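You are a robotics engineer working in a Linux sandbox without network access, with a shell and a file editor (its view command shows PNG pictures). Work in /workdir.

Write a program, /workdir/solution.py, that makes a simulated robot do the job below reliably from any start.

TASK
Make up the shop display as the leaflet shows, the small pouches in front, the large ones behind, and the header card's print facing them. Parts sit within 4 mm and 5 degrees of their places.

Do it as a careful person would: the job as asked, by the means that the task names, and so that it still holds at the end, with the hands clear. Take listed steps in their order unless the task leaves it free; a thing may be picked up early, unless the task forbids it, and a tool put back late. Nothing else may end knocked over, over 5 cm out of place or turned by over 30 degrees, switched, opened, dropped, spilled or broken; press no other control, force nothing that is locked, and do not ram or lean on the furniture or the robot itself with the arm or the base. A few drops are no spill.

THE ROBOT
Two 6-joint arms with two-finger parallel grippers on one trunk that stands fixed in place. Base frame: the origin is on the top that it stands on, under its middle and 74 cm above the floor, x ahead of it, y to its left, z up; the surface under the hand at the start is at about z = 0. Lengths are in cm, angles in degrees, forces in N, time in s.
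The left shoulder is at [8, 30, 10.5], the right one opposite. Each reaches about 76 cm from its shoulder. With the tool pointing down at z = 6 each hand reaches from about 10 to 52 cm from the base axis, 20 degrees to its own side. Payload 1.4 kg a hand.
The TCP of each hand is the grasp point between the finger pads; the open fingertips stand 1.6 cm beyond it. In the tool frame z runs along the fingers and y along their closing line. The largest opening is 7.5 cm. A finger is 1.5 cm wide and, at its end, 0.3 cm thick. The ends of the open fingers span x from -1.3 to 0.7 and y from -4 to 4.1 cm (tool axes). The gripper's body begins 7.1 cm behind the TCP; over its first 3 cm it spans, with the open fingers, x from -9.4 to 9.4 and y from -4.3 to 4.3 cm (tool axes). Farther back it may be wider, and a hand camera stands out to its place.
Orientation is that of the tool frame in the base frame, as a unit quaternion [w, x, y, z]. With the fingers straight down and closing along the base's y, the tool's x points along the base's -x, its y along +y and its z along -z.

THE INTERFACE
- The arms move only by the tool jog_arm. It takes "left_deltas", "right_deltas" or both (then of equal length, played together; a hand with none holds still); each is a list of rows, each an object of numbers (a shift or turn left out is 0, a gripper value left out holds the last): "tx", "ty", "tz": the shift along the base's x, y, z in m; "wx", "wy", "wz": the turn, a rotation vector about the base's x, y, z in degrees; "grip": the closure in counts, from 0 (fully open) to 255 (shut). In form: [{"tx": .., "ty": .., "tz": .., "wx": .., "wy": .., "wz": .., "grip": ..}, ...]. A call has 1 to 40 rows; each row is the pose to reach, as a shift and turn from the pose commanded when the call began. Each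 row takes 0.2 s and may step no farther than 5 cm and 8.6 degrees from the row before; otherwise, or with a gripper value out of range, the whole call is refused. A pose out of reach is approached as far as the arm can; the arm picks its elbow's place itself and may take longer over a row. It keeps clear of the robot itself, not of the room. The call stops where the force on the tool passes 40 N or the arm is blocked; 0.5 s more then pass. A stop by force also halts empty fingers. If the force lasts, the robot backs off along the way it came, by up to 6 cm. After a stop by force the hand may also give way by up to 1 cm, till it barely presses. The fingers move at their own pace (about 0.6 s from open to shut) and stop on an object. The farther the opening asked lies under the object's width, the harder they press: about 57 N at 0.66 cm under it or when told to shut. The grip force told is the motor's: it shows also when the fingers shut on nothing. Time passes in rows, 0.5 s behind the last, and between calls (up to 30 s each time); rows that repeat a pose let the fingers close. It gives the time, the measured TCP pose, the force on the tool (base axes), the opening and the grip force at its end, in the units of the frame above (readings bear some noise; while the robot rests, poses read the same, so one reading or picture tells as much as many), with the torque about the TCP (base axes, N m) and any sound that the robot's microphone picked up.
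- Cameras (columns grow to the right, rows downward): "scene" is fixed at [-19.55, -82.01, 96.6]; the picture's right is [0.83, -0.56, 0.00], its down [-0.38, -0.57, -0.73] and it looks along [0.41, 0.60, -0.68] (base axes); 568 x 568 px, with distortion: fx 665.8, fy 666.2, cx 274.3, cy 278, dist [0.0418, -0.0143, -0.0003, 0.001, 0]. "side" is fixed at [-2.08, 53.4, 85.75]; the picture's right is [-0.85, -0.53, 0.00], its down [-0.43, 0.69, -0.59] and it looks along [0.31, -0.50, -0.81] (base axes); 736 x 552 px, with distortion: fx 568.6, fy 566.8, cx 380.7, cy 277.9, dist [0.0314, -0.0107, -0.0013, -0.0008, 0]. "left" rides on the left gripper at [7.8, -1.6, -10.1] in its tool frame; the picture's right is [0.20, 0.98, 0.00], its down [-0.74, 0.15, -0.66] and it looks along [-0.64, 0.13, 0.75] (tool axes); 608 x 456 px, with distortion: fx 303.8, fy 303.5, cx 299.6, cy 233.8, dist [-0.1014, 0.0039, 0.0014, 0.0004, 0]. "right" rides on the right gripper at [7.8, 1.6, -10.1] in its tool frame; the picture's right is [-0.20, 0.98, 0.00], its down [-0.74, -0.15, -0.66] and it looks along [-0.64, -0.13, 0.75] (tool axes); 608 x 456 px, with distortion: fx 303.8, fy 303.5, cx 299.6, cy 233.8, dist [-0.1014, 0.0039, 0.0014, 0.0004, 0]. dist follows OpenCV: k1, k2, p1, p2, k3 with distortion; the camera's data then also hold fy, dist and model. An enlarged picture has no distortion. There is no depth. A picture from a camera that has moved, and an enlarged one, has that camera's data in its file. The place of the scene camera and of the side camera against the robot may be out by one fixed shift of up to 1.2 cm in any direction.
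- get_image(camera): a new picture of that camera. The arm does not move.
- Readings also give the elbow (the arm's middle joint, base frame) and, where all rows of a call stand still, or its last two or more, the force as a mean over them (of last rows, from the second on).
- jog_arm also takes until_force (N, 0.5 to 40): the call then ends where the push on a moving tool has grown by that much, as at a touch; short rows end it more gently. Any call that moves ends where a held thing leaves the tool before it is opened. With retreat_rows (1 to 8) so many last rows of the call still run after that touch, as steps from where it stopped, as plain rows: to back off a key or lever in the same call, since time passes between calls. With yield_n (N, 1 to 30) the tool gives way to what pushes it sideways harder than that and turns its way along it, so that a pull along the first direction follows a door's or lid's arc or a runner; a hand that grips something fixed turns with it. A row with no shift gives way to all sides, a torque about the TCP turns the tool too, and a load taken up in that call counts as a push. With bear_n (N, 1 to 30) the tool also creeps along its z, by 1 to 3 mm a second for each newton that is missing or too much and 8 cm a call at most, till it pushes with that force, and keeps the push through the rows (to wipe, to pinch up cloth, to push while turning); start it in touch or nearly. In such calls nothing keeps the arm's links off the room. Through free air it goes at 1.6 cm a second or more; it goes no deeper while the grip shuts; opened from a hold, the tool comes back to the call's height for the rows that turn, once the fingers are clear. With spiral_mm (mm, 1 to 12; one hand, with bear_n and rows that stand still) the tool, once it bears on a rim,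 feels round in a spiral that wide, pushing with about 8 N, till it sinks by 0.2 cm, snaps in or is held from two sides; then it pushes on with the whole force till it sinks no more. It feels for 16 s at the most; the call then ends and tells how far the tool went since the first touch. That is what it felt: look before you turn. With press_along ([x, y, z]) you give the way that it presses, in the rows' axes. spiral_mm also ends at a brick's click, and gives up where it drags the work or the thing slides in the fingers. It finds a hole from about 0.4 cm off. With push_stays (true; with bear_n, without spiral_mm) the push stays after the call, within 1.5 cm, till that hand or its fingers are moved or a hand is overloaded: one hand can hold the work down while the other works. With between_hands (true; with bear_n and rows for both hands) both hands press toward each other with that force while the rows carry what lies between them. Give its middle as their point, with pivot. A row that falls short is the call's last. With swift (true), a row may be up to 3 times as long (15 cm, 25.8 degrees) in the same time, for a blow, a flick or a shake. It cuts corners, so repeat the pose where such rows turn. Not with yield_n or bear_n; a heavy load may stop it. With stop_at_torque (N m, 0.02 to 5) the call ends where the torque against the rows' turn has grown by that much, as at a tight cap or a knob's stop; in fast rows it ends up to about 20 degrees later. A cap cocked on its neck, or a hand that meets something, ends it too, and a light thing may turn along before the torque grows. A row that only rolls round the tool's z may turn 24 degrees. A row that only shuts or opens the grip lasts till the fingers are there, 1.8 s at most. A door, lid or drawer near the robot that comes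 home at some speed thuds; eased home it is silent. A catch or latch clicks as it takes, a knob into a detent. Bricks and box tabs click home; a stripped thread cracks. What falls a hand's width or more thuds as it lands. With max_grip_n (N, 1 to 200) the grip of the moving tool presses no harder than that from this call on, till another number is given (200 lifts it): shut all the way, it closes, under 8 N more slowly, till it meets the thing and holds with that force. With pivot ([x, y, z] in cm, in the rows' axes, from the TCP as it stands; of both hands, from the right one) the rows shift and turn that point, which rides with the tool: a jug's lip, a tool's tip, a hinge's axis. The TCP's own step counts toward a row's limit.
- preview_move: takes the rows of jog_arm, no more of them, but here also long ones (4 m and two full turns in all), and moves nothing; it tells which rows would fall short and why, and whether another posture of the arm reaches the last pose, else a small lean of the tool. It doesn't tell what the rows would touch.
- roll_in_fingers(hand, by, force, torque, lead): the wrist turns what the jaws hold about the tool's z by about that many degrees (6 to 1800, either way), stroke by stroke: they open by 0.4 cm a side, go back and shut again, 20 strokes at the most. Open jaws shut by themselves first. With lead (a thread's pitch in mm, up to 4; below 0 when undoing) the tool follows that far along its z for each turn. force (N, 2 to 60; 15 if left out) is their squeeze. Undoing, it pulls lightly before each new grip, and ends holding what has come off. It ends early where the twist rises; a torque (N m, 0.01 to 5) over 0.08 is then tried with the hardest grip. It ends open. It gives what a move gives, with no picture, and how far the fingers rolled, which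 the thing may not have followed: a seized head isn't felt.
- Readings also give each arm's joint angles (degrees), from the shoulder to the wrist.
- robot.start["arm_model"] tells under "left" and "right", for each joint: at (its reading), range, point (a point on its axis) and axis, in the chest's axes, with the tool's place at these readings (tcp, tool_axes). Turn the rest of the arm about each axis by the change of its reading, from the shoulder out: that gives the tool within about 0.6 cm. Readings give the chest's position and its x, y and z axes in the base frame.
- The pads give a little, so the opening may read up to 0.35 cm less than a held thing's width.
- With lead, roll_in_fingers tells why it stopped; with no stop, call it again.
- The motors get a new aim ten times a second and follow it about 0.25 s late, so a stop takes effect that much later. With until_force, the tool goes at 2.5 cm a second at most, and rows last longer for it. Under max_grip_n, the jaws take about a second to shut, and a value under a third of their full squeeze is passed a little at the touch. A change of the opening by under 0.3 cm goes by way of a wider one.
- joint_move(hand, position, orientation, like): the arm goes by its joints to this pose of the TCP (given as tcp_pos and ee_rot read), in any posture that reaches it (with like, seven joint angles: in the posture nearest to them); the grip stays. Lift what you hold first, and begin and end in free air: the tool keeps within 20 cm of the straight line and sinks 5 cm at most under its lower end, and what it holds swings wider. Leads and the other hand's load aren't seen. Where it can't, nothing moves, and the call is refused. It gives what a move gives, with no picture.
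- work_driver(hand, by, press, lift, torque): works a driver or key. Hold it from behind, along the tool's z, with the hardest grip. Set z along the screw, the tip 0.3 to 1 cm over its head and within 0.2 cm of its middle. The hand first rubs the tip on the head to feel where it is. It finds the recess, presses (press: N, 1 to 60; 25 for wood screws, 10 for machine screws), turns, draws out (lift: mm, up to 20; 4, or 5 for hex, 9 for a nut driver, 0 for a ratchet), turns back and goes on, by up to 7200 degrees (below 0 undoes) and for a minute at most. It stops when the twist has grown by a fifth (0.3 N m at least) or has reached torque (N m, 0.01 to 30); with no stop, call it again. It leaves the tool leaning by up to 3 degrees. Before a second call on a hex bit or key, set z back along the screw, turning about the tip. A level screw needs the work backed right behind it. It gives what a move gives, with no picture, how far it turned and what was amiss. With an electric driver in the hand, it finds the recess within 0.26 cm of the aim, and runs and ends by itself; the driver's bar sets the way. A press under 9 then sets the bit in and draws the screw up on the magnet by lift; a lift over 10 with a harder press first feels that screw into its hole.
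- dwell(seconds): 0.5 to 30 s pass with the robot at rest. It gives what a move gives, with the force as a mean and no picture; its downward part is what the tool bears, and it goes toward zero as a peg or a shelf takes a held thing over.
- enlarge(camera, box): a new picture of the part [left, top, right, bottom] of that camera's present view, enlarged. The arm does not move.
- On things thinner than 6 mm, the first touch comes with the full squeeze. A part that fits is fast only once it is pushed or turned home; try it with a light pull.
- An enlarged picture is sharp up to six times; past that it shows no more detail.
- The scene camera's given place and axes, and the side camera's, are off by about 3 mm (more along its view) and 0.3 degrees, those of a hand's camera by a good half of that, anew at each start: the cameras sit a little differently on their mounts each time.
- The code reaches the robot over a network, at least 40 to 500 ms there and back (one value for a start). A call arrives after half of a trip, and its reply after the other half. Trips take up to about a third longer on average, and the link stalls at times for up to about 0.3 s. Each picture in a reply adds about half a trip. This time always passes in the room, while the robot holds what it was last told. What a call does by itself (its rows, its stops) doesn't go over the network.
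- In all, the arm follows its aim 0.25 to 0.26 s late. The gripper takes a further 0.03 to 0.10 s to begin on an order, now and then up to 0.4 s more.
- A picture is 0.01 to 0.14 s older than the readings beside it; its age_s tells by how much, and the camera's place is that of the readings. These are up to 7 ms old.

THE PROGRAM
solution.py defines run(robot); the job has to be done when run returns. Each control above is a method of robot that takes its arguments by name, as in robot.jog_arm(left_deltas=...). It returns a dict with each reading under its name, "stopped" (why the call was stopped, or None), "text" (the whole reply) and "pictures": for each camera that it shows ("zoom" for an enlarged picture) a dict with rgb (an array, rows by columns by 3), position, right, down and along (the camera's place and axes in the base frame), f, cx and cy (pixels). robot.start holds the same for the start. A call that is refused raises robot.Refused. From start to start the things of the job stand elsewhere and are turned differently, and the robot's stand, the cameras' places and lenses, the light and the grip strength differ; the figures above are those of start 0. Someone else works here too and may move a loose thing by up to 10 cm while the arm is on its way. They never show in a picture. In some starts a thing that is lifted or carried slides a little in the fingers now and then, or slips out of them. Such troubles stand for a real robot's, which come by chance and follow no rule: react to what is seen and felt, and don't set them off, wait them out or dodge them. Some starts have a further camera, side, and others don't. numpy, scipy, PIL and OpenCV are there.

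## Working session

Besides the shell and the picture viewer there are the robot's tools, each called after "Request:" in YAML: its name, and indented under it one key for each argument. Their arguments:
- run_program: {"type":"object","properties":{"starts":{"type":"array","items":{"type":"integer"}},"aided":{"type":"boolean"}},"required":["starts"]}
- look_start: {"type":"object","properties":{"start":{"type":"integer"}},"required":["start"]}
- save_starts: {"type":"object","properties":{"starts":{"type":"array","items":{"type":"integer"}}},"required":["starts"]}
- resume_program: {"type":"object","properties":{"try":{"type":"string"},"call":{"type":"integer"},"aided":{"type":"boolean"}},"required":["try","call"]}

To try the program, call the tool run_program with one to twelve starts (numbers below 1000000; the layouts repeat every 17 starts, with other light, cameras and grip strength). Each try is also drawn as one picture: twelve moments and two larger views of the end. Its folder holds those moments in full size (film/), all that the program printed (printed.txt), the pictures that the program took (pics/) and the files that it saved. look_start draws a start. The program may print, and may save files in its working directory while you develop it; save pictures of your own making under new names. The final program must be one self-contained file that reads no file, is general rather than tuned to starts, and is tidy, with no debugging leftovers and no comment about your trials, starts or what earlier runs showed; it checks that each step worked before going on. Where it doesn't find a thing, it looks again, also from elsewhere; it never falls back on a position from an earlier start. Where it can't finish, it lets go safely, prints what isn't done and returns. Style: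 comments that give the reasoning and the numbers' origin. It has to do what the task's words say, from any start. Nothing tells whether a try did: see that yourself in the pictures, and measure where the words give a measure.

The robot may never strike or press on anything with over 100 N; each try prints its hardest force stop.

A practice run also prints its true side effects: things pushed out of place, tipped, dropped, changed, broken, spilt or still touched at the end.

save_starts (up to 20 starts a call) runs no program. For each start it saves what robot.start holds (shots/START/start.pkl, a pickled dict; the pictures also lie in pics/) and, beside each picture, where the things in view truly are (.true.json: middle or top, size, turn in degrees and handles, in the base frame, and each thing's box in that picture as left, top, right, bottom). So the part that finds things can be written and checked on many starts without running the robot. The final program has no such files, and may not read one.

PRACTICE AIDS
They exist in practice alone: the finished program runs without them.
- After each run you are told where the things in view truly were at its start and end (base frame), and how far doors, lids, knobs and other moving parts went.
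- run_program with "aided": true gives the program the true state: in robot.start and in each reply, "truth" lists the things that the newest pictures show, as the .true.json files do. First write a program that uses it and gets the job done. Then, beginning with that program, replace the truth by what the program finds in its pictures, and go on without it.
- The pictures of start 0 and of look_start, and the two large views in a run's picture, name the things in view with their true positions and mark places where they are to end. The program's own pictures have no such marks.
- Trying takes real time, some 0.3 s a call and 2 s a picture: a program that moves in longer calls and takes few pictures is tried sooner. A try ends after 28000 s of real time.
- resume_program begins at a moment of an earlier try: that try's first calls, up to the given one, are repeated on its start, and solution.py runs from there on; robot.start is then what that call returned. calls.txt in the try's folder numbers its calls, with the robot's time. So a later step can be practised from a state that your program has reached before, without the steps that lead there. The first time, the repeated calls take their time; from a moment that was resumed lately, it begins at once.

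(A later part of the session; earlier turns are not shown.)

```bash
cd /workdir && sed -n 1400,1900p solution.py
```

```text
        """Go to the first of the goal angles to which there is a way."""
        planner = self.planner(arm, floor)
        for q, share in itertools.product(goals[:3], (1, 0.55)):
            corners = planner.way(arm.q, q, margin * share)
            if corners:
                arm.lead = np.zeros(6)
                return arm.follow(corners)
        raise NoWay(f"no clear way for the {arm.hand} arm")

    def park(self, arm, points, weights=1.0, postures=()):
        """Raise the arm to where it hides least of the points from the fixed cameras, and is clear
        of the other arm in these postures too."""
        q = np.array([(arm.side * swing, *rest, 0, 0) for swing in range(-30, 76, 13)
                      for rest in ((-35, 35, 20), (-55, 30, 30), (-35, 0, 50), (-15, 0, 30))]) * DEG
        q = q[arm.room(q) > 0]
        clearance = self.planner(arm, TALLEST["card"], postures=[self.other(arm).q, *postures]).clearance(q)
        centres, radii = self.body(arm, q)
        cost = 2 * np.maximum(5 - clearance, 0) + 0.01 * norm(q - arm.q)
        for lens in self.lenses.values():
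            cost += (behind(lens.eye, points, centres, radii + 1.5) * weights).mean(1)
        self.travel(arm, q[cost.argsort()], 3.0)

    # Looking

    def cover(self, view, own=None):
        for arm in self.arms:
            spheres = spheres_of(arm.hand, arm.opening)
            spheres = spheres[spheres[:, 0] <= 2] if arm is own else spheres
            view.cover_spheres(place_spheres(links(arm.base, arm.q), spheres), spheres[:, 4] + (0.4 if arm.sightings else 1.2))
        for a, b, radius in MAST + [(arm.base[:3, 3] * (1, 1, 0), arm.base[:3, 3] + (1, 0, 6), 4.5) for arm in self.arms]:
            view.cover_spheres(np.linspace(a, b, 20), [radius] * 20)
        return view

    def look(self, arm):
        return self.cover(arm.look(), arm)

    def fixed_views(self, points=None):
        """New pictures of the fixed cameras; given points, enlargements from those that have them."""
        views = []
        for name, lens in self.lenses.items():
            if points is None:
                picture = self.robot.get_image(camera=name)["pictures"][name]
            elif lens.shows(points)[1].mean() > 0.6:
                pixels = lens.project(points)[0]
                box = np.clip([pixels.min(0) - 8, pixels.max(0) + 8], 0, (lens.width, lens.height))
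                picture = self.robot.enlarge(camera=name, box=box.ravel().astype(int).tolist())["pictures"]["zoom"]
            else:
                continue
            views.append(self.cover(View(picture, lens.T)))
            views[-1].lens = lens
        return views

    def register(self, view, covariance):
        """Put a picture's camera where the tray in it says that it is; the fit tells whether to trust that."""
        group = self.group(self.tray)
        fit = Fit([view], models(group), self.but(group), view.eye, covariance)
        view.T = inv(fit.M) @ view.T
        return fit

    def register_near(self, view):
        """The same for a camera that is out by only some millimetres at the tray."""
        R = np.eye(6)
        R[:3, 3:] = np.cross(np.eye(3), view.eye - self.tray.pose[:3, 3]).T
        return self.register(view, R @ spread(0.5, 0.6) @ R.T)

    def follow_up(self, views, thing, covariance):
        """Fit a thing that stands on the table, with all in it, near where it was last seen; True if it
        is there. A jolt tips the header over in the rack, up to 5 degrees either way, so that is fitted apart."""
        def fitted(things, leeway, search=True):
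            return Fit(views, models(things), self.but(things), things[0].pose[:3, 3], leeway, search)

        def leaning(degrees):
            self.header.local = upright(self.header.local) @ turn(0, degrees * DEG)
            fit = fitted([self.header], spread((0.3, 0.05, 0.05), (1.8, 0.1, 0.2), self.header.pose))
            return fit.share, fit.M @ self.header.pose

        group, before, search = self.group(thing), (thing.local, self.header.local), True
        thing.put(flatten(thing.pose))
        if thing is self.rack is self.header.carrier:
            thing.put(fitted(group[:-1], covariance).M @ thing.pose)
            self.header.put(max(map(leaning, (-4.5, 0, 4.5)), key=lambda result: result[0])[1], thing)
            search = False
        fit = fitted(group, covariance, search)
        thing.put(fit.M @ thing.pose)
        if not fit.firm:
            thing.local, self.header.local = before
        return fit.firm

    def inspect(self, thing, views, doubt=1):
        """Measure how a thing stands in the tray; False if it plainly doesn't."""
        T, others = thing.pose, self.but([thing])
        if thing.round:
            T = self.tray.pose @ shift(*thing.local[:2, 3], FLOOR)
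            leeways = ((0.25, 0.25, 0.03), (0.2, 0.2, 0)), (0.7, (8, 8, 0))
        else:
            # Each long divider has 1 mm of play lengthwise, which can skew the short ones by 2 degrees.
            aside, skew = (0.07, 0.8) if thing.solid is SHORT else (0.04, 0.05)
            leeways = ((0.12, aside, 0.05), (1.0, 0.1, skew)), ((0.2, 0.2, 0.8), (2, 2, 0.5 + skew))
        seated, loose = (Fit(views, [(thing.solid, T)], others, T[:3, 3], spread(*leeway, T) * doubt ** 2) for leeway in leeways)
        fit = loose if loose.share > seated.share + 0.15 else seated
        if fit.good:
            thing.put(fit.M @ T, self.tray)
        return fit.good or doubt == 1 and (fit.expected <= 40 or fit.share >= 0.4)

    def viewpoints(self, arm, points, leave_out, reach=(22, 36), merit=None, postures=()):
        """Angles, in free air, from which the hand's camera sees the points, best first. The other arm
        is to be in the postures meanwhile, and in the last of them for the picture."""
        postures = [self.other(arm).q, *postures]
        q = np.vstack([arm.q, arm.looking_at(points.mean(0), *np.add(reach, max(self.floor() - TALLEST["pouch"], 0)))])
        q = q[self.planner(arm, TALLEST["pouch"], postures=postures).clearance(q) > (3 if arm.sightings else 5)][:120]
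        others, scores = self.but(leave_out), []
        blockers = place_spheres(links(self.other(arm).base, postures[-1]), ARM_SPHERES), ARM_SPHERES[:, 4] + 1
        for angles in q:
            view = arm.preview(angles)
            seen = in_sight(view, points, others) & ~behind(view.eye, points, *blockers)
            scores.append(seen.mean() ** 2 * (merit(angles, view) if merit else 1) / (1 + 0.05 * norm(angles - arm.q)))
        return q[np.argsort(scores)[::-1]]


# ----------------------------------------------------------------------- finding it all

TABLE_PLACES = {"tray": grid((12, 56), (-24, 42), 2), "rack": grid((10, 72), (-20, 66), 2),
                "leaflet": grid((36, 76), (-24, 50), 1.5), "pouch": grid((0, 68), (-52, 36), 1.2)}
WORK_AREA = grid((10, 60), (-40, 60), 5) + 3 * UP
# A pouch in clear view of one camera gains 60 to 125.
SEEN_POUCH = 35


class Surveyor(Bench):
    """Finds the things in the fixed cameras' pictures, and with the hands' where those don't do."""

    def get_ready(self):
        """The leaflet and the walls behind it limit where the arms may go. Till it is found, they only go
        straight up, as a hand may start right beside things, and then back toward the robot."""
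        self.locate_leaflet(self.fixed_views())
        for arm in self.arms:
            arm.follow(arm.column(arm.pose, max(26 - arm.pose[2, 3], 0)), 2.0)
        for swing in (45, 20, 0):
            if not self.leaflet.known:
                for arm in self.arms:
                    self.travel(arm, [np.array([-arm.side * swing, -55, 30, 30, 0, 0]) * DEG])
                self.locate_leaflet(self.fixed_views())
        if not self.leaflet.known:
            raise Surprise("the leaflet can't be found")

    def survey(self):
        """Find everything that isn't in a hand."""
        if not self.tray.known:
            self.get_ready()
        # What the hands see from where they are tells why a thing wasn't found there.
        near = [] if any(thing.held for thing in self.things) else [self.look(arm) for arm in self.arms if arm.calibrated]
        views = self.overview()
        self.locate_leaflet(views)
        self.locate_tray(views)
        self.locate_rack(views + near)
        self.locate_pouches(views + near)
        # What contradicts the models now is the room's or the light's doing, and no news later.
        self.news(views)
        for arm in self.arms:
            if not arm.calibrated:
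                self.calibrate(arm)
        self.complete(views + near)
        self.locate_dropped()

    def news(self, views):
        """Raster cells that contradict the models and haven't done so before."""
        count = 0
        for view, odd in zip(views, Survey(views).contradictions(self.but(()))):
            count += (odd & ~view.lens.clutter).sum()
            view.lens.clutter |= cv2.dilate(odd.astype(np.uint8), np.ones((3, 3))) > 0
        return count

    def glance(self):
        """Has anything been moved? A pouch that has, by 4 cm, gives 20 to 400 cells."""
        if self.news(self.fixed_views()) > 18:
            raise Surprise("something has been moved")

    def overview(self, points=WORK_AREA, before=()):
        """Fixed pictures with the arms out of the way, most of all of what was hidden before."""
        weights = 0.15 ** sum(view.shows(points)[1] for view in before)
        for arm in self.arms:
            self.park(arm, points, weights)
        return self.fixed_views()

    def locate_leaflet(self, views):
        """In plain view it gains 100 to 450. Where it is hidden, other patterns gain under 50."""
        gain, T = find_leaflet(views, TABLE_PLACES["leaflet"])
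        fitted, fit = best_fitting(views, [T], [(LEAFLET, np.eye(4))], [], spread((0.8, 0.8, 0.6), (0.4, 0.4, 1.5)))
        if gain > (50 if fit.good else 140):
            self.leaflet.put(fitted if fit.good else T)

    def locate_tray(self, views):
        """The tray fixes the frame of all else: the cameras are put where it shows them to be."""
        group, before = self.group(self.tray), [self.tray.pose] if self.arms[0].calibrated else []
        contents = [(TRAY, np.eye(4))] + [(thing.solid, thing.local) for thing in group[1:]]
        for _ in range(3):
            survey, others = Survey(views), self.but(group)
            T, _ = find_tray(survey, survey.layer(others), TABLE_PLACES["tray"], contents, others, before)
            zooms = self.fixed_views(self.tray.points(T)) or views
            # Once its front is known for sure, that is the side which faces the same way as before.
            ways = [way for way in (T, T @ turn(2, np.pi)) if all(way[:3, 1] @ old[:3, 1] >= 0 for old in before)]
            T, fit = best_fitting(zooms, ways, contents, others, spread(0.7, (0.4, 0.4, 1.5)))
            if fit.firm and fit.expected > 300:
                break
            views += self.overview(before=views)
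        if not fit.firm:
            raise Surprise("the tray can't be found")
        self.tray.put(T)
        for zoom in zooms:
            if self.register(zoom, spread(1.0, 0.3)).firm:
                zoom.lens.T = zoom.T
        for view in views:
            view.T = view.lens.T

    def locate_rack(self, views):
        group, survey, before = self.group(self.rack), Survey(views), [self.rack.pose] if self.rack.known else []
        contents = [(RACK, np.eye(4))] + [(card.solid, card.local) for card in group[1:]]
        others = self.but(group)
        T, fit = find_rack(survey, survey.layer(others), TABLE_PLACES["rack"], contents, others, before)
        if fit.firm:
            return self.rack.put(T)
        close_ups = [view for view in views if view.lens is None] + self.fixed_views(self.rack.points(T))
        for T in before + [T]:
            self.rack.put(T)
            if any(self.follow_up([view], self.rack, ROUGH) for view in close_ups):
                return self.rack.put(flatten(self.rack.pose))
        # An empty rack is hard to make out, and too low to be in the way.
        self.rack.local = None if group[1:] else before[0]

    def over_tray(self, points, margin=0.0):
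        return (np.abs(apply(inv(self.tray.pose), points)[..., :2]) - margin < (TRAY_X, TRAY_Y)).all(-1)

    def locate_pouches(self, views):
        """Those that aren't known to be in the tray. One that shows too little is put down as not found."""
        loose, survey = [pouch for pouch in self.pouches if pouch.carrier is None], Survey(views)
        # The leaflet's drawings have the pouches' colours, so the ground under it is left out.
        local = apply(inv(self.leaflet.pose), TABLE_PLACES["pouch"])
        places = TABLE_PLACES["pouch"][(local[:, 0] < 0) | (np.abs(local[:, 1]) > LEAFLET_HALF)]
        places = places + np.outer(self.over_tray(places), FLOOR * UP)
        found = find_pouches(survey, survey.layer(self.but(loose)), places, [pouch.solid for pouch in loose])
        for pouch, (gain, place) in zip(loose, found):
            pouch.last_seen = pouch.pose[:3, 3] if pouch.known else pouch.last_seen
            pouch.local = shift(*place) if gain > SEEN_POUCH else None
        for pouch, (gain, place) in zip(loose, found):
            if pouch.failures > 1 or any(thing.dropped for thing in self.things):
                self.locate_fallen(pouch, survey, place, max(1.15 * gain, SEEN_POUCH))

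    def locate_fallen(self, pouch, survey, near, least):
        """After a drop, that pouch or one that it hit may lie on the table or across the dividers, or
        lean out of a cell; its middle is then 1 to 2 cm above the tray's rim."""
        others, places, results = self.but([pouch]), around(near * (1, 1, 0), 9, 1.5), []
        backdrop, raised = survey.layer(others), self.over_tray(places, 2)
        for tilt in (90, 60, 35)[:3 if raised.any() else 1]:
            lying = turn(1, tilt * DEG) @ shift(z=-pouch.solid.high[2] / 2)
            spots = places[raised] + (TRAY_HEIGHT + POUCH_RADIUS * tilt / 90) * UP
            spots = spots if tilt < 90 else np.vstack([spots, places[~self.over_tray(places)] + POUCH_RADIUS * UP])
            gain, T = survey.best_poses(skin_of([(pouch.solid, lying)], 1.3), spots, yaws(0, 360, 15), backdrop, 3, 1.5)[0]
            results.append((gain, T @ lying))
        gain, T = max(results, key=lambda result: result[0])
        if gain > least:
            views = [view for view in survey.views if view.lens is None] + self.fixed_views(pouch.points(T))
            fit = Fit(views, [(pouch.solid, T)], others, pouch.points(T).mean(0), spread(0.7, (10, 10, 0), T))
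            pouch.local = fit.M @ T if fit.good else T

    def locate_dropped(self):
        """What slips out over the tray may well come to stand in it."""
        for thing in self.cards + self.pouches:
            if thing.round:
                likely = thing.carrier is None and thing.known and slant(thing.pose) < DEG and self.over_tray(thing.pose[:3, 3])
            else:
                likely = thing.dropped and thing.carrier is self.rack
            if likely:
                before = thing.carrier, thing.local
                thing.put(thing.pose if thing.round else self.tray.pose @ thing.goal, self.tray)
                if not self.inspect(thing, self.fixed_views(thing.points()), 2):
                    thing.carrier, thing.local = before

    def complete(self, views):
        """Look with the hands for what is still missing, where the pictures so far showed least. From
        afar a pouch can pass for one of another size, so each is looked at from nearby too."""
        def near(places, reach):
            return np.exp(-norm(points[:, None] - places).min(1) / reach)

        def unchecked(pouch):
            band = apply(pouch.pose, [UP * (pouch.solid.high[2] - 2)])
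            return not any(in_sight(view, band, self.but([pouch])) for view in views if view.lens is None)

        points = grid((4, 68), (-48, 64), 4) + 3 * UP
        points = points[self.obstacles(self.arms[0], postures=[]).distance(points) > 1]
        tried = np.ones(len(points))
        for count in range(7):
            missing = [pouch.last_seen for pouch in self.pouches if not pouch.known]
            if count < 2 and not any(thing.held for thing in self.things):
                missing += [pouch.pose[:3, 3] for pouch in self.pouches if pouch.known and not pouch.placed and unchecked(pouch)]
            # The rack is to the left of the tray. A pouch is near where it was, or among the others.
            if not self.rack.known:
                locate, likely = self.locate_rack, near([self.tray.pose[:3, 3] + (5, 30, 0)], 25)
            elif missing:
                found = [thing.pose[:3, 3] for thing in [self.tray] + self.pouches if thing.known]
                locate, likely = self.locate_pouches, 10 * near(missing, 8) + near(found, 8)
            else:
                return
            need = tried * likely * 0.3 ** sum(in_sight(view, points, self.but(())) for view in views)
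            patches = norm(points[:, None] - points) < 11
            patch = patches[(patches @ need).argmax()]
            tried[patch] *= 0.3
            arm = self.arms[int(points[patch, 1].mean() < 0)]
            self.travel(arm, self.viewpoints(arm, points[patch], (), (28, 42)), 3, TALLEST["pouch"])
            views.append(self.look(arm))
            locate(views)

    def calibrate(self, arm):
        """Learn the arm's errors from looks at the tray, each from where the model is least sure."""
        def gain(q, view):
            J = arm.sensitivity(q - arm.errors[:6])
            return np.linalg.slogdet(np.eye(6) + np.linalg.solve(2 * arm.REST, J @ arm.doubt @ J.T))[1]

        arm.sightings, front, count = [], 0, 0
        arm.calibrate()
        for _ in range(14):
            goals = self.viewpoints(arm, apply(self.tray.pose, RIM), [self.tray], merit=gain)
            self.travel(arm, goals[norm(goals - arm.q) > 20 * DEG], 3 if arm.sightings else 4.5, TALLEST["pouch"])
            view = self.look(arm)
            J = arm.sensitivity(arm.reading)
            # A search over many degrees may end on the edge next to the right one; the next starts from there.
            for scale in (2.5, 1.0, 0.4):
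                if self.register(view, scale * J @ arm.doubt @ J.T + 4 * arm.REST).firm:
                    break
            fit = self.register(view, 9 * arm.REST)
            if fit.firm:
                # The first sighting needs a wide search and may be a degree out, so it is dropped later.
                arm.sightings, count = arm.sightings[count == 3:] + [(arm.reading, view.T, fit.information)], count + 1
                arm.calibrate()
                # From this near, the slot and the labels tell front from back beyond doubt.
                back = Fit([view], [(TRAY, self.tray.pose @ turn(2, np.pi))], self.but([self.tray]), view.eye, arm.REST, False)
                front += fit.share - back.share
            if len(arm.sightings) == 7:
                if front < 0:
                    self.tray.put(self.tray.pose @ turn(2, np.pi))
                self.park(arm, WORK_AREA)
                self.glance()
                arm.calibrated = True
                return
        raise Surprise(f"the {arm.hand} hand's camera doesn't find the tray")


# ------------------------------------------------------------- choosing grips and hands

# grip: the tool in the thing's frame. before, after: the thing's bearing (yaw, lean) where it is
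# taken and where it is left; after is None if it has to change hands first. place: a spot on the
# table, or None for its goal.
Plan = namedtuple("Plan", "cost arm grip before after place")
DEPTH = TRAY_HEIGHT - FLOOR
# Costs: an easy grip has under 1, one at the edge of what an arm can do about 10.
HANDOVER, LAST_RESORT = 15, 60


@cache
def grips_of(thing):
    """Ways to hold it, and what speaks against each: a long lever and a slanting tool."""
    top = thing.solid.high[2]
    if thing.round:
        # The pads then lie on the band, where the pouch is a plain cylinder.
        rows = [(0, top - 2.0, 0, tilt) for tilt in (*range(-74, -9, 8), *range(0, 73, 8))]
    elif thing.solid is HEADER:
        rows = itertools.product((-11.2, -10, -8.5, -7, -5, -2.5, 0, 2.5, 5, 7, 8.5, 10, 11.2),
                                 (5, 7, 9, 10, 11.1, 12.2, 13.5, 15), (0, 180), range(-100, 101, 10))
    else:
        # Between the slots, and 1.9 cm deep: that is 4 mm short of the rack's pegs.
        rows = itertools.product((-9.5, -3.2, 3.2, 9.5) if thing.solid is LONG else (-6.2, -0.8, 0, 0.8, 6.2),
                                 [top - 0.3], (0, 180), range(-24, 49, 8))
    x, z, yaw, tilt = np.array(list(rows), float).T
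    grips = shifts(np.c_[x, 0 * x, z]) @ pointing(yaw * DEG, tilt * DEG)
    costs = (tilt / (70 if thing.solid is HEADER else 25)) ** 2 + (x / 9) ** 2
    if thing.round:
        # Tilted back, the fingers hide the pouch from the camera; that is only for one that has fallen over.
        costs += 5 * (tilt < -10)
    else:
        # The card has to stay a centimetre before the gripper's body and the camera's bracket.
        local = np.array([apply(inv(grip), spheres_in(thing.solid)[:, :3]) for grip in grips])
        x, z = local[..., 0], local[..., 2]
        costs[((z < -5.2) & (x > -11) & (x < 2) | (z < -8.2) & (x > -11) & (x < 11.5)).any(1)] = np.inf
    return grips[np.isfinite(costs)], costs[np.isfinite(costs)]


def bearings(thing, taking):
    """A pouch may face any way and a divider either way. Cards may lean a little, which helps
    the wrist and gets the gripper's body past the header."""
    if thing.round:
        return np.array([(yaw, 0) for yaw in range(0, 360, 15)]) * DEG
    return np.array(list(itertools.product((0,) if taking or thing.solid is HEADER else (0, 180), (0, -3, 3, -9, 9)))) * DEG


def depth_at(thing, taking):
    """How deep it sits where it is taken or left."""
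    return RACK_DEPTH if taking and not thing.placed else DEPTH


def posed(thing, T, taking, bearing, height):
    """The thing at T, turned to its bearing and raised. A slot has 1 mm of play, so a card can
    lean the more, the less of it is in; it is left standing upright."""
    most = 0.1 / max(depth_at(thing, taking) - height, 0.5) * (1 if taking else np.clip(height - 0.5, 0, 1))
    return shift(z=height) @ T @ turn(2, bearing[..., 0]) @ turn(0, np.clip(bearing[..., 1], -most, most))


def backing(arm, thing, tools):
    """The tool poses from which the open hand comes to these, and to which it goes back. They
    tilt outward where wrist or elbow can't do otherwise."""
    if thing.solid is HEADER or thing.held and thing.carrier is not arm:
        backed = tools @ shift(z=-8)
    else:
        # Over a pouch the fingertips are then higher than any other pouch.
        height = np.maximum(13.3 - tools[..., 2, 3], 4.8) if thing.round else np.full(tools.shape[:-2], 5.5)
        backed = shifts(height[..., None] * UP) @ tools
    flat = backed.reshape(-1, 4, 4)
    step = Rotation.from_rotvec(5 * DEG * np.cross(unit((flat[:, :3, 3] - arm.base[:3, 3]) * (1, 1, 0)), UP)).as_matrix()
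    for _ in range(5):
        q = arm.angles(flat)
        short = ~((q[:, 3] < arm.limits[3, 1] - 5 * DEG) & (q[:, 2] > -42 * DEG))
        flat[short, :3, :3] = step[short] @ flat[short, :3, :3]
    return flat.reshape(backed.shape)


def gape(thing, taking):
    """The fingers' opening round it: wide for finding it, narrow among others in the tray."""
    wide, narrow = (6.8, 5.8) if thing.round else (6.4, 2.6) if thing.solid is HEADER else (2.2, 1.5)
    return wide if taking and not thing.placed else narrow


def passing(grips, other_grips):
    """The cost of a change of hands on a card, for each pair of grips. The hands need room, as seen from the
    card's face, and the arms can hardly turn them against each other by over 130 degrees."""
    # The hand's outline as discs (x, z, radius): fingers, body, motor, camera; it also backs off by 8 cm.
    x, z, radius = np.array([(0, 0.9, 0.8), (-0.8, -1.2, 1.6), (-2.2, -4.2, 3.0), (-7.3, -7.9, 2.7), (-7.3, -15.9, 2.7),
                             (-2, -8, 2.8), *[(-4.4, z, 3.1) for z in (-12, -18, -24.6)], (4, -11.4, 1),
                             *[(8.5, z, 1.9) for z in (-11.2, -15.2, -19.2)]]).T
    first, second = ((1, 0, 1j, 0) @ tools @ np.stack([x, 0 * x, z, 1 + 0 * x]) for tools in (grips, other_grips))
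    apart = np.array([(np.abs(second[..., None] - discs) - radius[:, None] - radius).min((1, 2)) for discs in first])
    facing = np.maximum(-grips[:, :3, 2] @ other_grips[:, :3, 2].T - 0.35, 0)
    return np.where(apart > 3.3, HANDOVER + 0.3 * np.maximum(7 - apart, 0) + 30 * facing ** 2, np.inf)


class Chooser(Surveyor):
    """Works out which hand takes a thing, and how, so that it can also set it down."""

    def source(self, thing, plan, height=0.0):
        return posed(thing, thing.standing, True, plan.before, height)

    def target(self, thing, plan, height=0.0):
        return posed(thing, self.tray.pose @ thing.goal if plan.place is None else plan.place, False, plan.after, height)

    def rate(self, arm, thing, T, grips, taking):
        """For each grip on the thing at T, its least cost from near obstacles and joint limits,
        and the bearing that gives it. Poses within some 30 degrees of one that failed cost more."""
        choices, depth = bearings(thing, taking), depth_at(thing, taking)
        low, middle, high = (posed(thing, T, taking, choices, height)[:, None] @ grips for height in (0, depth / 2, depth + 1))
        q = arm.angles(np.stack([low, middle, high, backing(arm, thing, low)]))
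        room, costs = arm.room(q).min(0), np.full(low.shape[:2], np.inf)
        within = room > (1.2 if taking else 2.5) * DEG
        if within.any():
            planner = Planner(arm, spheres_of(arm.hand, gape(thing, taking)), self.obstacles(arm, [thing], postures=[]))
            clearance = np.min([planner.clearance(part[within]) for part in (q[0], q[2], q[3], (q[0] + q[3]) / 2)], 0)
            costs[within] = (np.where(clearance > 0.1, 1.5 * np.maximum(1.5 - clearance, 0) ** 2, np.inf)
                             + np.maximum(1.5 - room[within] / (8 * DEG), 0) ** 2 + np.maximum(4 - room[within] / DEG, 0))
        costs += (choices[:, 1, None] / (9 * DEG)) ** 2
        for hand, tool in thing.setbacks:
            costs += 2 * (hand == arm.hand) * np.exp(-(((low - tool) * (1.3, 1.3, 1.3, 0.17)) ** 2).sum((-2, -1)))
        return costs.min(0), choices[costs.argmin(0)]

    def takings(self, arm, thing, T):
        """Grips, their costs and the bearings for taking it from T."""
        grips, costs = grips_of(thing)
        cost, before = self.rate(arm, thing, T, grips, True)
        return grips, costs + cost, before

    def best_plan(self, arm, thing, takings, place=None):
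        grips, costs, before = takings
        cost, after = self.rate(arm, thing, self.tray.pose @ thing.goal if place is None else place, grips, False)
        best = (costs + cost).argmin()
        return Plan(costs[best] + cost[best], arm, grips[best], before[best], after[best], place)

    def plan(self, thing):
        """The best plan to bring it to its goal. A pouch may be set down on the way, for the other
        hand or for another grip, and a card may change hands in the air."""
        if thing.held:
            takings = {thing.carrier: (inv(thing.local)[None], np.zeros(1), np.zeros((1, 2)))}
        else:
            takings = {arm: self.takings(arm, thing, thing.standing) for arm in self.arms}
        plans = [self.best_plan(arm, thing, takings[arm]) for arm in takings]
        if not thing.round and min(plan.cost for plan in plans) > HANDOVER:
            prospects = self.prospects(thing)
            for arm, (grips, costs, before) in takings.items():
                costs = costs + (passing(grips, grips_of(thing)[0]) + prospects[self.other(arm)]).min(1, initial=LAST_RESORT)
                plans.append(Plan(costs.min(), arm, grips[costs.argmin()], before[costs.argmin()], None, None))
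        elif thing.round and min(plan.cost for plan in plans) > 3.5:
            first = min(takings, key=lambda arm: takings[arm][1].min())
            for place in self.free_spots(thing, first):
                there = self.best_plan(first, thing, takings[first], place)
                if np.isfinite(there.cost):
                    onward = min(self.best_plan(arm, thing, self.takings(arm, thing, place)).cost for arm in self.arms)
                    plans.append(there._replace(cost=there.cost + min(onward, 20) + 1.5))
```

```bash
cd /workdir && sed -n 1900,2436p solution.py | head -c 29500
```

```text
                    plans.append(there._replace(cost=there.cost + min(onward, 20) + 1.5))
        plan = min(plans, key=lambda plan: plan.cost)
        if not np.isfinite(plan.cost):
            raise Trouble(f"no hand can bring the {thing.name} to its place")
        return plan

    def free_spots(self, thing, arm):
        """Spots in good reach of both arms, between things that are known to stand on the table."""
        feet = [other.pose[:2, 3] for other in self.things if other.known] + [base[:2, 3] for base in ARM_BASE.values()]
        hull, spots = ConvexHull(feet).equations, grid((10, 50), (-36, 36), 2)
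        spots = spots[(spots[:, :2] @ hull[:, :2].T + hull[:, 2] < 0).all(1) & (norm(spots - thing.pose[:3, 3]) > 5)]
        room = self.obstacles(arm, [thing], postures=[]).distance(spots + 4.5 * UP)
        reach = np.max([np.abs(norm(spots[:, :2] - base[:2, 3]) - 36) for base in ARM_BASE.values()], 0)
        costs, chosen = np.where(room > 4.2, reach, np.inf), []
        while len(chosen) < 10 and np.isfinite(costs.min()):
            chosen.append(spots[costs.argmin()])
            costs[norm(spots - chosen[-1]) < 5] = np.inf
        return shifts(np.reshape(chosen, (-1, 3)))

    def prospects(self, card):
        """For each arm and grip, the cost of getting the card to its goal, with changes of hands if need be."""
        grips, costs = grips_of(card)
        prospects = {arm: costs + self.rate(arm, card, self.tray.pose @ card.goal, grips, False)[0] for arm in self.arms}
        changes = passing(grips, grips)
        for arm in self.arms * 2:
            prospects[arm] = np.minimum(prospects[arm], costs + (changes + prospects[self.other(arm)]).min(1))
        return prospects

    def meeting(self, card):
        """A pose in the air, and a grip with good prospects, for the other hand to take over a card."""
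        giver, taker, grips = card.carrier, self.other(card.carrier), grips_of(card)[0]
        worth = np.minimum(self.prospects(card)[taker], LAST_RESORT) + passing(inv(card.local)[None], grips)[0]
        alone = self.planner(giver, TALLEST["pouch"], postures=[])
        for slack in (2, 4, 6, 8, 10, 12, 20, 40, 80):
            some = RNG.permutation(np.flatnonzero(worth < worth.min() + slack))[:40]
            # Random postures of the giver that hold the card over the table, between the arms.
            q = RNG.uniform((-80, -60, -40, -78, -70, -108), (80, 60, 75, 78, 70, 108), (50000, 6)) * DEG
            poses = forward(giver.base, q) @ card.local
            middles = poses[:, :3, 3] + poses[:, :3, 2] * card.solid.high[2] / 2
            poses = poses[((middles > (18, -20, 20)) & (middles < (52, 25, 45))).all(1)]
            gives = giver.angles(np.stack([poses @ inv(card.local) @ shift(z=z) for z in (0, -8)], 1))
            usable = giver.room(gives).min(1) > 8 * DEG
            usable[usable] = (alone.clearance(gives[usable]) > (3, 1)).all(1)
            poses, gives = poses[usable], gives[usable]
            takes = taker.angles(np.stack([poses[:, None] @ grips[some] @ shift(z=z) for z in (0, -8)], 2))
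            room = np.minimum(taker.room(takes).min(2), giver.room(gives).min(1)[:, None])
            costs = np.where(room > 8 * DEG, worth[some] + 15 * DEG / np.abs(room) + slant(poses)[:, None], np.inf)
            for i, j in zip(*np.unravel_index(costs.argsort(None)[:min(np.isfinite(costs).sum(), 300)], costs.shape)):
                planner = Planner(taker, spheres_of(taker.hand, gape(card, True)), self.obstacles(taker, [card], gives[i], TALLEST["pouch"]))
                if planner.clearance(takes[i, j]).min() > 1:
                    return gives[i, 0], takes[i, j], grips[some[j]]
        raise Trouble(f"the hands can't pass on the {card.name}")


# ------------------------------------------------------------------- picking and placing

TIPS = np.array([(0, 0, 1.6), (0, 0, -1.6)])
# How far off a hand may find the tray or the rack from where the fixed cameras put it.
SINCE_SURVEY = spread((1.0, 1.0, 0.4), (0.6, 0.6, 2.5))


def in_fingers(thing, opening):
    """The opening reads 4.2 on a pouch, 0.2 on a card and 0 on nothing."""
    return 3.6 < opening < 4.9 if thing.round else 0.08 < opening < 0.55


def foot(thing):
    """The points that go in first: a pouch's middle, a card's two corners."""
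    return np.outer([0] if thing.round else [-1, 1], (thing.solid.high[0], 0, 0))


class Handler(Chooser):
    """Takes a thing and sets it down, measuring each step in close-up pictures."""

    # Measuring

    def sight(self, arm, thing):
        """Find a thing exactly, as this arm reckons, before it is gripped."""
        view, carrier = self.look(arm), thing.carrier
        if isinstance(carrier, Thing) and not self.follow_up([view], carrier, SINCE_SURVEY):
            raise Surprise(f"the {carrier.name} isn't where it was")
        T, others = thing.pose, self.but([thing])
        if carrier is None:
            fallen, colour = slant(T) > 20 * DEG, thing.solid.materials[0]
            T = T if fallen else flatten(T)
            # At full stretch the arm's model can be out by a centimetre.
            for leeway in ((0.9, 0.9, 0.35), (1.3, 1.3, 0.9)):
                prior = spread(leeway, 0) + spread(0, np.multiply((1, 1, 0), 10 if fallen else 0.8), T)
                fits = {height: Fit([view], [(make_pouch(height, colour), T)], others, apply(T, 4 * UP), prior)
                        for height in POUCH_HEIGHTS}
                fit = fits[thing.solid.high[2]]
                if fit.share > 0.7:
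                    break
            if not fit.good or fit.share < max(other.share for other in fits.values()) - 0.08:
                raise Surprise(f"the {thing.name} isn't where it was")
        else:
            leeway = (0.5, 1.0) if thing.held else (0.2, 0.5) if thing.round else ((0.3, 0.05, 0.05), (1.0, 0.1, 0.2))
            fit = Fit([view], [(thing.solid, T)], others, T[:3, 3], spread(*leeway, T))
        if fit.good:
            thing.put(fit.M @ T, carrier)
        elif thing.round:
            self.confirm(thing, [view])
        elif thing.dropped and not thing.held:
            raise Surprise(f"the {thing.name} can't be found")

    def views_of_tray(self, arm, thing):
        """Pictures whose cameras are all placed by the tray, as this arm reckons it. The hand's
        own camera sees a card edge on, so for a card the other cameras look too."""
        view = self.look(arm)
        views = [view] if self.follow_up([view], self.tray, spread((0.6, 0.6, 0.3), (0.5, 0.5, 1.2))) else []
        if not thing.round or not views:
            more = [self.look(self.other(arm))] + self.fixed_views(np.vstack([self.tray.points(), thing.points()]))
            views += [view for view in more if self.register_near(view).firm]
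        if not views:
            raise Surprise("the tray isn't where it was")
        return views

    def measure(self, thing, views):
        """Find how the thing lies in the fingers. The pads fix its middle plane, but for the error
        of the camera's mount; within that plane it may be as before, have slid, or even have swung round."""
        arm, level = thing.carrier, thing.local.copy()
        if not in_fingers(thing, arm.opening):
            raise Surprise(f"the {thing.name} has slipped out")
        level[1, :3] = unit(level[1, :3] * (1, 1, 0) if thing.round else level[1, :3] * (0, 1, 0))
        u, _, vt = np.linalg.svd(level[:3, :3] * [[1], [100], [1]])
        T, tool = arm.pose @ pose(u @ vt, level[:3, 3] * (1, 0, 1)), arm.pose

        def fitted(cm, degrees, swing=0):
            start = tool @ turn(1, swing * DEG) @ inv(tool) @ T
            fit = Fit(views, [(thing.solid, start)], self.but([thing]), tool[:3, 3], spread((cm, 0.08, cm), (0.4, degrees, 0.4), tool))
            return fit.share * fit.good - 0.05 * cm - 0.1 * bool(swing), fit.M @ start

        results = [fitted(0.2, 0.8), fitted(0.9, 6)]
        if max(result[0] for result in results) < 0.55:
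            results += [fitted(0.9, 6, swing) for swing in range(-75, 76, 15) if swing]
        merit, T = max(results, key=lambda result: result[0])
        if merit > 0.45:
            thing.put(T, arm)
        return merit > 0.45

    def confirm(self, thing, views):
        if not self.inspect(thing, views):
            if thing.round:
                thing.lose()
            raise Surprise(f"the {thing.name} isn't where it was set down")

    # Gripping

    def way_back(self, arm, thing, tool):
        """Poses a centimetre apart from the tool pose to the backed one, as far as they are in reach."""
        poses = between(tool, backing(arm, thing, tool))
        return [tool, *itertools.takewhile(lambda T: arm.room(arm.angles(T)) > -0.5 * DEG, poses)]

    def close_on(self, arm, thing, tool):
        """From the backed pose to the tool pose, and shut; or else back again."""
        way = self.way_back(arm, thing, tool)
        planner = Planner(arm, self.spheres(arm), self.obstacles(arm, [thing], postures=[]))
        if not planner.clearance(arm.angles(np.array(way))).min() > -0.3:
            raise Trouble(f"something is in the way to the {thing.name}")
        try:
            for goals, pace, tolerance in (([way[-1], way[:4][-1]], 1.5, 0.2), ([tool], 1.0, 0.15)):
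                arm.line(*goals, pace=pace)
                arm.settle(TIPS, tolerance, 2)
                arm.settle(TIPS, 0.4, 2)
                if arm.miss(TIPS) > 0.5:
                    raise Surprise(f"the hand has met something at the {thing.name}")
            arm.grip(0)
            if not in_fingers(thing, arm.opening):
                raise Surprise(f"the fingers missed the {thing.name}")
        except Trouble:
            self.back_off(arm, thing, way[-1])
            raise

    def back_off(self, arm, thing, backed, taking=True):
        """Fingers that have shut on nothing stay shut, as they might push something over in opening."""
        arm.relax()
        if arm.opening > 0.08:
            arm.grip(gape(thing, taking))
        arm.line(backed, pace=1.5)

    def let_go(self, thing, carrier):
        arm = thing.carrier
        thing.put(thing.pose, carrier)
        self.back_off(arm, thing, self.way_back(arm, thing, arm.pose)[-1], False)

    def lift(self, arm):
        """Straight up, as far as the arm can, till fingers and load are higher than any pouch."""
        centres, radii = self.body(arm)
        height = TALLEST["pouch"] + 1 - (centres[:, 2] - radii)[self.spheres(arm)[:, 0] == 6].min()
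        if height > 0.5:
            column = arm.column(forward(arm.base, arm.aim), height)
            with suppress(NoWay):
                self.give_way(self.other(arm), column[::-3], 0.3)
            arm.follow(column, 1.5)

    def give_way(self, arm, postures, margin):
        """Park the arm if it is in the way of the other in these postures."""
        planner = self.planner(arm, postures=postures)
        if planner.clearance(arm.q) < min(margin, self.planner(arm, postures=[]).clearance(arm.q)):
            self.park(arm, WORK_AREA, postures=postures)

    # Moving things

    def make_room(self, thing, plan):
        """The other hand keeps out of the way; when a card is to go in, it watches from the side."""
        arm, watcher = plan.arm, self.other(plan.arm)
        poses = [] if thing.held else [self.source(thing, plan)]
        poses += [] if plan.after is None else [self.target(thing, plan), self.target(thing, plan, DEPTH + 0.6)]
        tools, T = np.array(poses) @ plan.grip, poses[-1]
        postures = np.array([*arm.angles(backing(arm, thing, tools[:2])), *arm.angles(tools)])
        postures = np.vstack([q for tool in tools[:2] for q in arm.column(tool, 12)[:0:-6]] + [postures])
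        postures = postures[np.isfinite(postures).all(1)]

        def broadside(_, view):
            return (0.2 + abs(unit(view.eye - T[:3, 3]) @ T[:3, 1])) / norm(view.eye - T[:3, 3])

        if not thing.round and plan.after is not None:
            points = np.vstack([thing.points(T)[::3], apply(self.tray.pose, RIM)])
            with suppress(NoWay):
                return self.travel(watcher, self.viewpoints(watcher, points, self.group(self.tray), (26, 48), broadside, postures), 2.5)
        self.give_way(watcher, np.vstack([np.linspace(postures[0], postures[-1], 4), postures]), 1.5)

    def look_over_rack(self):
        """The hand is to come within millimetres of the header, so its lean has to be known beforehand."""
        def edge_on(_, view):
            return 1.5 - abs(unit(view.eye - points.mean(0)) @ self.rack.pose[:3, 1])

        arm = min(self.arms, key=lambda arm: norm((arm.base - self.rack.pose)[:3, 3]))
        points = np.vstack([self.rack.points(), self.header.points()])
        self.travel(arm, self.viewpoints(arm, points, self.group(self.rack), (24, 36), edge_on), 2.5, TALLEST["pouch"])
        if not self.follow_up([self.look(arm)], self.rack, SINCE_SURVEY):
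            raise Surprise("the rack isn't where it was")

    def tip_back(self, divider):
        """The gripper's body, 8.6 cm wide, gets down to the divider only while the header leans away
        from it. Coming from the side, just over the dividers, it tips the header over in its slot."""
        def tool(gap):
            over = shift(z=3.5) @ self.source(divider, plan) @ plan.grip
            flank = apply(inv(self.rack.pose @ leaning) @ over, [(0, -4.3, -9), (0, 4.3, -9)])[:, 1].max()
            return shift(*-self.rack.pose[:3, 1] * (flank + CARD / 2 + gap)) @ over

        seen, leaning = self.header.local, RACKED[-1][1]
        self.header.local = leaning
        plan = self.plan(divider)
        arm, self.header.local = plan.arm, seen
        self.make_room(divider, plan)
        arm.grip(gape(divider, True))
        self.travel(arm, [arm.angles(tool(4.5))], floor=TALLEST["pouch"])
        self.sight(arm, divider)
        arm.line(tool(0.0), pace=0.5)
        arm.settle(TIPS, 0.15, 2)
        arm.line(tool(4.5))
        self.header.local = leaning

    def fetch(self, thing, plan):
        arm = plan.arm
        arm.grip(gape(thing, True))
        self.travel(arm, [arm.angles(backing(arm, thing, self.source(thing, plan) @ plan.grip))], floor=TALLEST["pouch"])
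        self.glance()
        self.sight(arm, thing)
        tool, lifted = (self.source(thing, plan, height) @ plan.grip for height in (0, depth_at(thing, True) + 1))
        self.close_on(arm, thing, tool)
        thing.origin, thing.carrier, thing.local = (thing.carrier, thing.local), arm, inv(plan.grip)
        arm.line(lifted, pace=0.8)
        self.lift(arm)

    def pass_on(self, card):
        giver, taker = card.carrier, self.other(card.carrier)
        gives, takes, grip = self.meeting(card)
        self.park(taker, WORK_AREA, postures=np.linspace(giver.q, gives, 4))
        self.travel(giver, [gives], floor=TALLEST["pouch"])
        taker.grip(gape(card, True))
        self.travel(taker, [takes[1]], floor=TALLEST["pouch"])
        self.sight(taker, card)
        self.close_on(taker, card, card.pose @ grip)
        card.carrier, card.local = taker, inv(grip)
        self.back_off(giver, card, giver.pose @ shift(z=-8))

    def bring(self, thing, plan):
        """Carry it to 3 cm over the tray's rim; that leaves room in case it has slid down. A card's
        far end can sink by more, so a card is looked at from higher up first."""
        def column():
            return plan.arm.column(self.target(thing, plan, DEPTH + 1.0) @ inv(thing.local), 6.0, thing.local[:3, 3])

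        arm = plan.arm
        self.travel(arm, column()[::-2], floor=TALLEST["pouch"])
        if not thing.round:
            before = thing.pose
            self.locate_held(thing, plan)
            if norm(thing.points() - thing.points(before)).max() > 2:
                raise Trouble(f"the {thing.name} has turned in the fingers")
        arm.follow([arm.aim] * 2 + [q for q in column()[::-1] if forward(arm.base, q)[2, 3] < arm.pose[2, 3]][:-2], 1.5)

    def lower(self, thing, T, tolerance, tries=3, pace=0.6):
        """Move the held thing to T. Friction leaves it up to 2 mm high, or 4 mm for a moment when a
        joint breaks loose; if it stays that high, it has met something."""
        arm, points = thing.carrier, apply(thing.local, foot(thing))
        arm.line(T @ inv(thing.local), pace=pace)
        for limits in ((tolerance, tries), (0.15, 1), (0.15, 1)):
            arm.settle(points, *limits)
            if (apply(thing.pose, foot(thing)) - apply(T, foot(thing)))[:, 2].max() < 0.38:
                return
        raise Trouble(f"the {thing.name} doesn't go in")

    def touch_down(self, thing, T, press):
        """The last millimetres down to T, aiming a little below it; gives the height that is left."""
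        arm = thing.carrier
        for attempt in range(3):
            height = (apply(thing.pose, foot(thing)) - apply(T, foot(thing)))[:, 2].max()
            if attempt and height < 0.12:
                break
            arm.line(shift(z=-np.clip(height + press, 0.2, 0.8 if attempt == 0 else 0.35)) @ forward(arm.base, arm.aim), pace=0.4)
        return (apply(thing.pose, foot(thing)) - apply(T, foot(thing)))[:, 2].max()

    def locate_held(self, thing, plan):
        views = self.views_of_tray(plan.arm, thing) if plan.place is None else [self.look(plan.arm)]
        return self.measure(thing, views)

    def stand(self, pouch, plan):
        if not self.locate_held(pouch, plan):
            raise Trouble(f"the {pouch.name} isn't seen in the fingers")
        self.lower(pouch, self.target(pouch, plan, DEPTH + 0.5), 0.25, pace=1.0)
        self.lower(pouch, self.target(pouch, plan, DEPTH - 0.8), 0.3, 2)
        self.lower(pouch, self.target(pouch, plan, 0.7), 0.3, 2, 1.0)
        # Every move takes up the gears' play anew, by a millimetre, and on the floor the pouch could no
        # longer be shifted. So it is looked at again after each, and left to slide down the last 1.5 mm.
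        for attempt in range(5):
            self.locate_held(pouch, plan)
            miss = (pouch.pose - self.target(pouch, plan))[:3, 3]
            if attempt == 4 or norm(miss[:2]) < 0.11 and miss[2] < 0.35:
                break
            self.lower(pouch, self.target(pouch, plan, 0.15), 0.07, 4)
        plan.arm.grip(gape(pouch, False))
        self.let_go(pouch, self.tray if plan.place is None else None)

    def insert(self, card, plan):
        """A card is only 2 mm shorter than its place. So one end goes in first, a little inside
        its wall, and slides up to that; the other end is then sure to clear its own."""
        arm, half = plan.arm, card.solid.high[0]
        play, extra = 0.2 if card.solid is HEADER else 0.1, 0.08 * (card.failures % 3)

        def at(end, height, inside, rise):
            slope = shift(end * (half + play - inside)) @ turn(1, end * rise / (2 * half)) @ shift(-end * half)
            return self.target(card, plan, height) @ slope

        end = max((-1, 1), key=lambda end: arm.room(arm.angles(at(end, DEPTH + 0.6, 0.28, 1.0) @ inv(card.local))))
        seen = self.locate_held(card, plan)
        self.lower(card, at(end, DEPTH + 0.6, 0.28 + extra, 1.0), 0.12, 4)
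        if not (self.locate_held(card, plan) or seen):
            raise Trouble(f"the {card.name} isn't seen in the fingers")
        self.lower(card, at(end, DEPTH + 0.25, 0.28 + extra, 1.0), 0.12, 4)
        self.lower(card, at(end, DEPTH - 0.6, 0.28 + extra, 1.0), 0.12, 2)
        self.lower(card, at(end, DEPTH - 0.6, -0.12 - extra, 1.0), 0.12, 3)
        self.lower(card, at(end, DEPTH - 1.2, -0.12 - extra, 0.0), 0.12, 2)
        # A short divider has to find the slots of the long ones when it is 1.85 cm above its place.
        for height in (2.5, 0.8) if card.solid is SHORT else (0.8,):
            self.lower(card, at(end, height, play, 0.0), 0.15, 2)
            self.locate_held(card, plan)
            self.lower(card, at(end, height - 0.4, play, 0.0), 0.1, 2)
        arm.line(at(end, 0.0, play, 0.0) @ inv(card.local), pace=0.4)
        if self.touch_down(card, self.target(card, plan), 0.3) > 0.5:
            raise Trouble(f"the {card.name} doesn't go home")
        self.let_go(card, self.tray)
        card.local = card.goal @ turn(2, plan.after[0])

    def put_back(self, thing):
        def target(height):
            return shift(z=height) @ (local if carrier is None else carrier.pose @ local) @ ways

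        arm, (carrier, local) = thing.carrier, thing.origin
        ways = turn(2, np.arange(0, 360, 15 if thing.round else 180) * DEG)
        ways = ways[arm.room(arm.angles(target(0) @ inv(thing.local))).argmax()]
        self.travel(arm, arm.column(target(DEPTH + 1) @ inv(thing.local), 6.0)[::-2], floor=TALLEST["pouch"])
        view = self.look(arm)
        if carrier:
            self.follow_up([view], carrier, SINCE_SURVEY)
        self.measure(thing, [view])
        for height in (DEPTH + 1, RACK_DEPTH + 0.7, 0.4):
            self.lower(thing, target(height), 0.12)
        self.touch_down(thing, target(0), 0.2)
        self.let_go(thing, carrier)

    def put_down(self, thing):
        """Let it go as low as it gets from here."""
        arm = thing.carrier
        q = arm.angles(shifts(np.outer(np.arange(0, 60, 0.3), -UP)) @ arm.pose)
        clear = (arm.room(q) > -DEG) & (Planner(arm, self.spheres(arm), self.obstacles(arm)).clearance(q) > 0)
        arm.follow([arm.q, *q[clear[1:].argmin()::-5][::-1]], 1.5)
        self.let_go(thing, None)

    def carry_out(self, thing, plan):
        if not thing.held or plan.after is not None:
            self.make_room(thing, plan)
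        if not thing.held:
            self.fetch(thing, plan)
        if plan.after is None:
            return self.pass_on(thing)
        self.bring(thing, plan)
        (self.stand if thing.round else self.insert)(thing, plan)

    def move(self, thing):
        """One stage of its way to its goal."""
        if thing in self.cards[-2:] and thing.carrier is self.rack is self.header.carrier:
            self.look_over_rack()
            if thing is not self.header and self.header.local[2, 1] > -1.7 * DEG:
                return self.tip_back(thing)
        plan = self.plan(thing)
        try:
            self.carry_out(thing, plan)
        except Trouble:
            if thing.known:
                where = self.target if thing.held and plan.after is not None else self.source
                thing.setbacks.append((plan.arm.hand, where(thing, plan) @ plan.grip))
            raise
        if thing.placed:
            thing.settings += 1
            self.confirm(thing, self.views_of_tray(plan.arm, thing))


# --------------------------------------------------------------------------------- the job

def offset(thing):
    """How far its middle is from its place in the tray, or infinity if it leans by over 3.5 degrees."""
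    if not thing.placed or slant(thing.local) > 3.5 * DEG:
        return np.inf
    middle = UP * thing.solid.high[2] / 2
    return norm(apply(thing.local, middle) - apply(thing.goal, middle))


def misplaced(thing, grace=0.0):
    """The pictures are good to 0.6 mm, so a good part of the 4 mm is kept in hand; less each time that a
    pouch has been set down. A card that is home in its slot can't be out by more than 3.6 mm."""
    return offset(thing) > min(0.37, 0.2 + 0.03 * thing.settings + grace if thing.round else 1)


class Worker(Handler):
    """Goes through the leaflet's steps, and gets over what goes wrong on the way."""

    def __init__(self, robot):
        super().__init__(robot)
        # The divider next to the header goes first, while the header still leans away from it.
        self.order = [self.cards[i] for i in (4, 3, 0, 1, 2)] + self.pouches + [self.header]
        self.doubtful = True

    def persist(self, step, thing=None, tries=8):
        """Do a step; after any trouble get clear, look things over if need be, and try again."""
        for attempt in range(tries):
            try:
                if attempt:
                    self.get_clear()
                if self.doubtful:
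                    self.survey()
                    self.doubtful = False
                return step()
            except FAULTS as trouble:
                print(f"{trouble}; trying again" if attempt < tries - 1 else trouble)
                self.doubtful |= isinstance(trouble, Surprise) or attempt % 3 == 2
                if thing:
                    thing.failures += 1
        raise GiveUp

    def get_clear(self):
        for thing in self.order:
            if thing.held and not in_fingers(thing, thing.carrier.opening):
                thing.lose()
                self.doubtful = True
        for arm in self.arms:
            arm.relax()
            if not self.group(arm) and arm.opening < 1.2:
                arm.grip(1.5)
        for arm in self.arms:
            self.lift(arm)

    def place(self, thing):
        def step():
            for _ in range(6):
                if not misplaced(thing):
                    return
                if not thing.known:
                    raise Surprise(f"the {thing.name} can't be found")
                self.move(thing)
            raise Trouble(f"the {thing.name} doesn't get to its place")

        self.persist(step, thing)

    def check(self):
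        """Measure all that is in the tray, from both hands and the fixed cameras."""
        points, views = np.vstack([thing.points() for thing in self.group(self.tray)]), []
        for arm in self.arms:
            self.park(self.other(arm), points)
            self.travel(arm, self.viewpoints(arm, points, self.group(self.tray), (24, 34), lambda _, view: 0.1 - view.T[2, 2]),
                        floor=TALLEST["pouch"])
            views.append(self.look(arm))
        self.park(self.arms[1], points)
        self.glance()
        views = [view for view in views + self.fixed_views(points) if self.register_near(view).firm]
        if not views:
            raise Surprise("the tray isn't where it was")
        for thing in self.group(self.tray)[1:]:
            self.confirm(thing, views)

    def work(self):
        # The header would be in the way of putting a pouch right, so there is a check before it too.
        for steps in (self.order[:-1], self.order):
            for _ in range(3):
                due = [thing for thing in steps if misplaced(thing, 0.05)]
                if not due:
                    break
                for thing in due:
                    self.place(thing)
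                self.persist(self.check, tries=3)

    def let_go_safely(self):
        """What is still in a hand goes back where it came from, or else straight down."""
        for thing, step in itertools.product(self.order, (self.put_back, self.put_back, self.put_down)):
            with suppress(*FAULTS):
                if thing.held:
                    self.get_clear()
            with suppress(*FAULTS):
                if thing.held:
                    step(thing)
        for step in (self.lift, lambda arm: self.park(arm, WORK_AREA)):
            for arm in self.arms:
                with suppress(*FAULTS):
                    step(arm)


def run(robot):
    worker = Worker(robot)
    with suppress(GiveUp, *FAULTS):
        worker.work()
    undone = [thing.name for thing in worker.order if offset(thing) > 0.4]
    if undone:
        worker.let_go_safely()
        print("Not done:", ", ".join(undone))
    else:
        print("The display is made up.")
```

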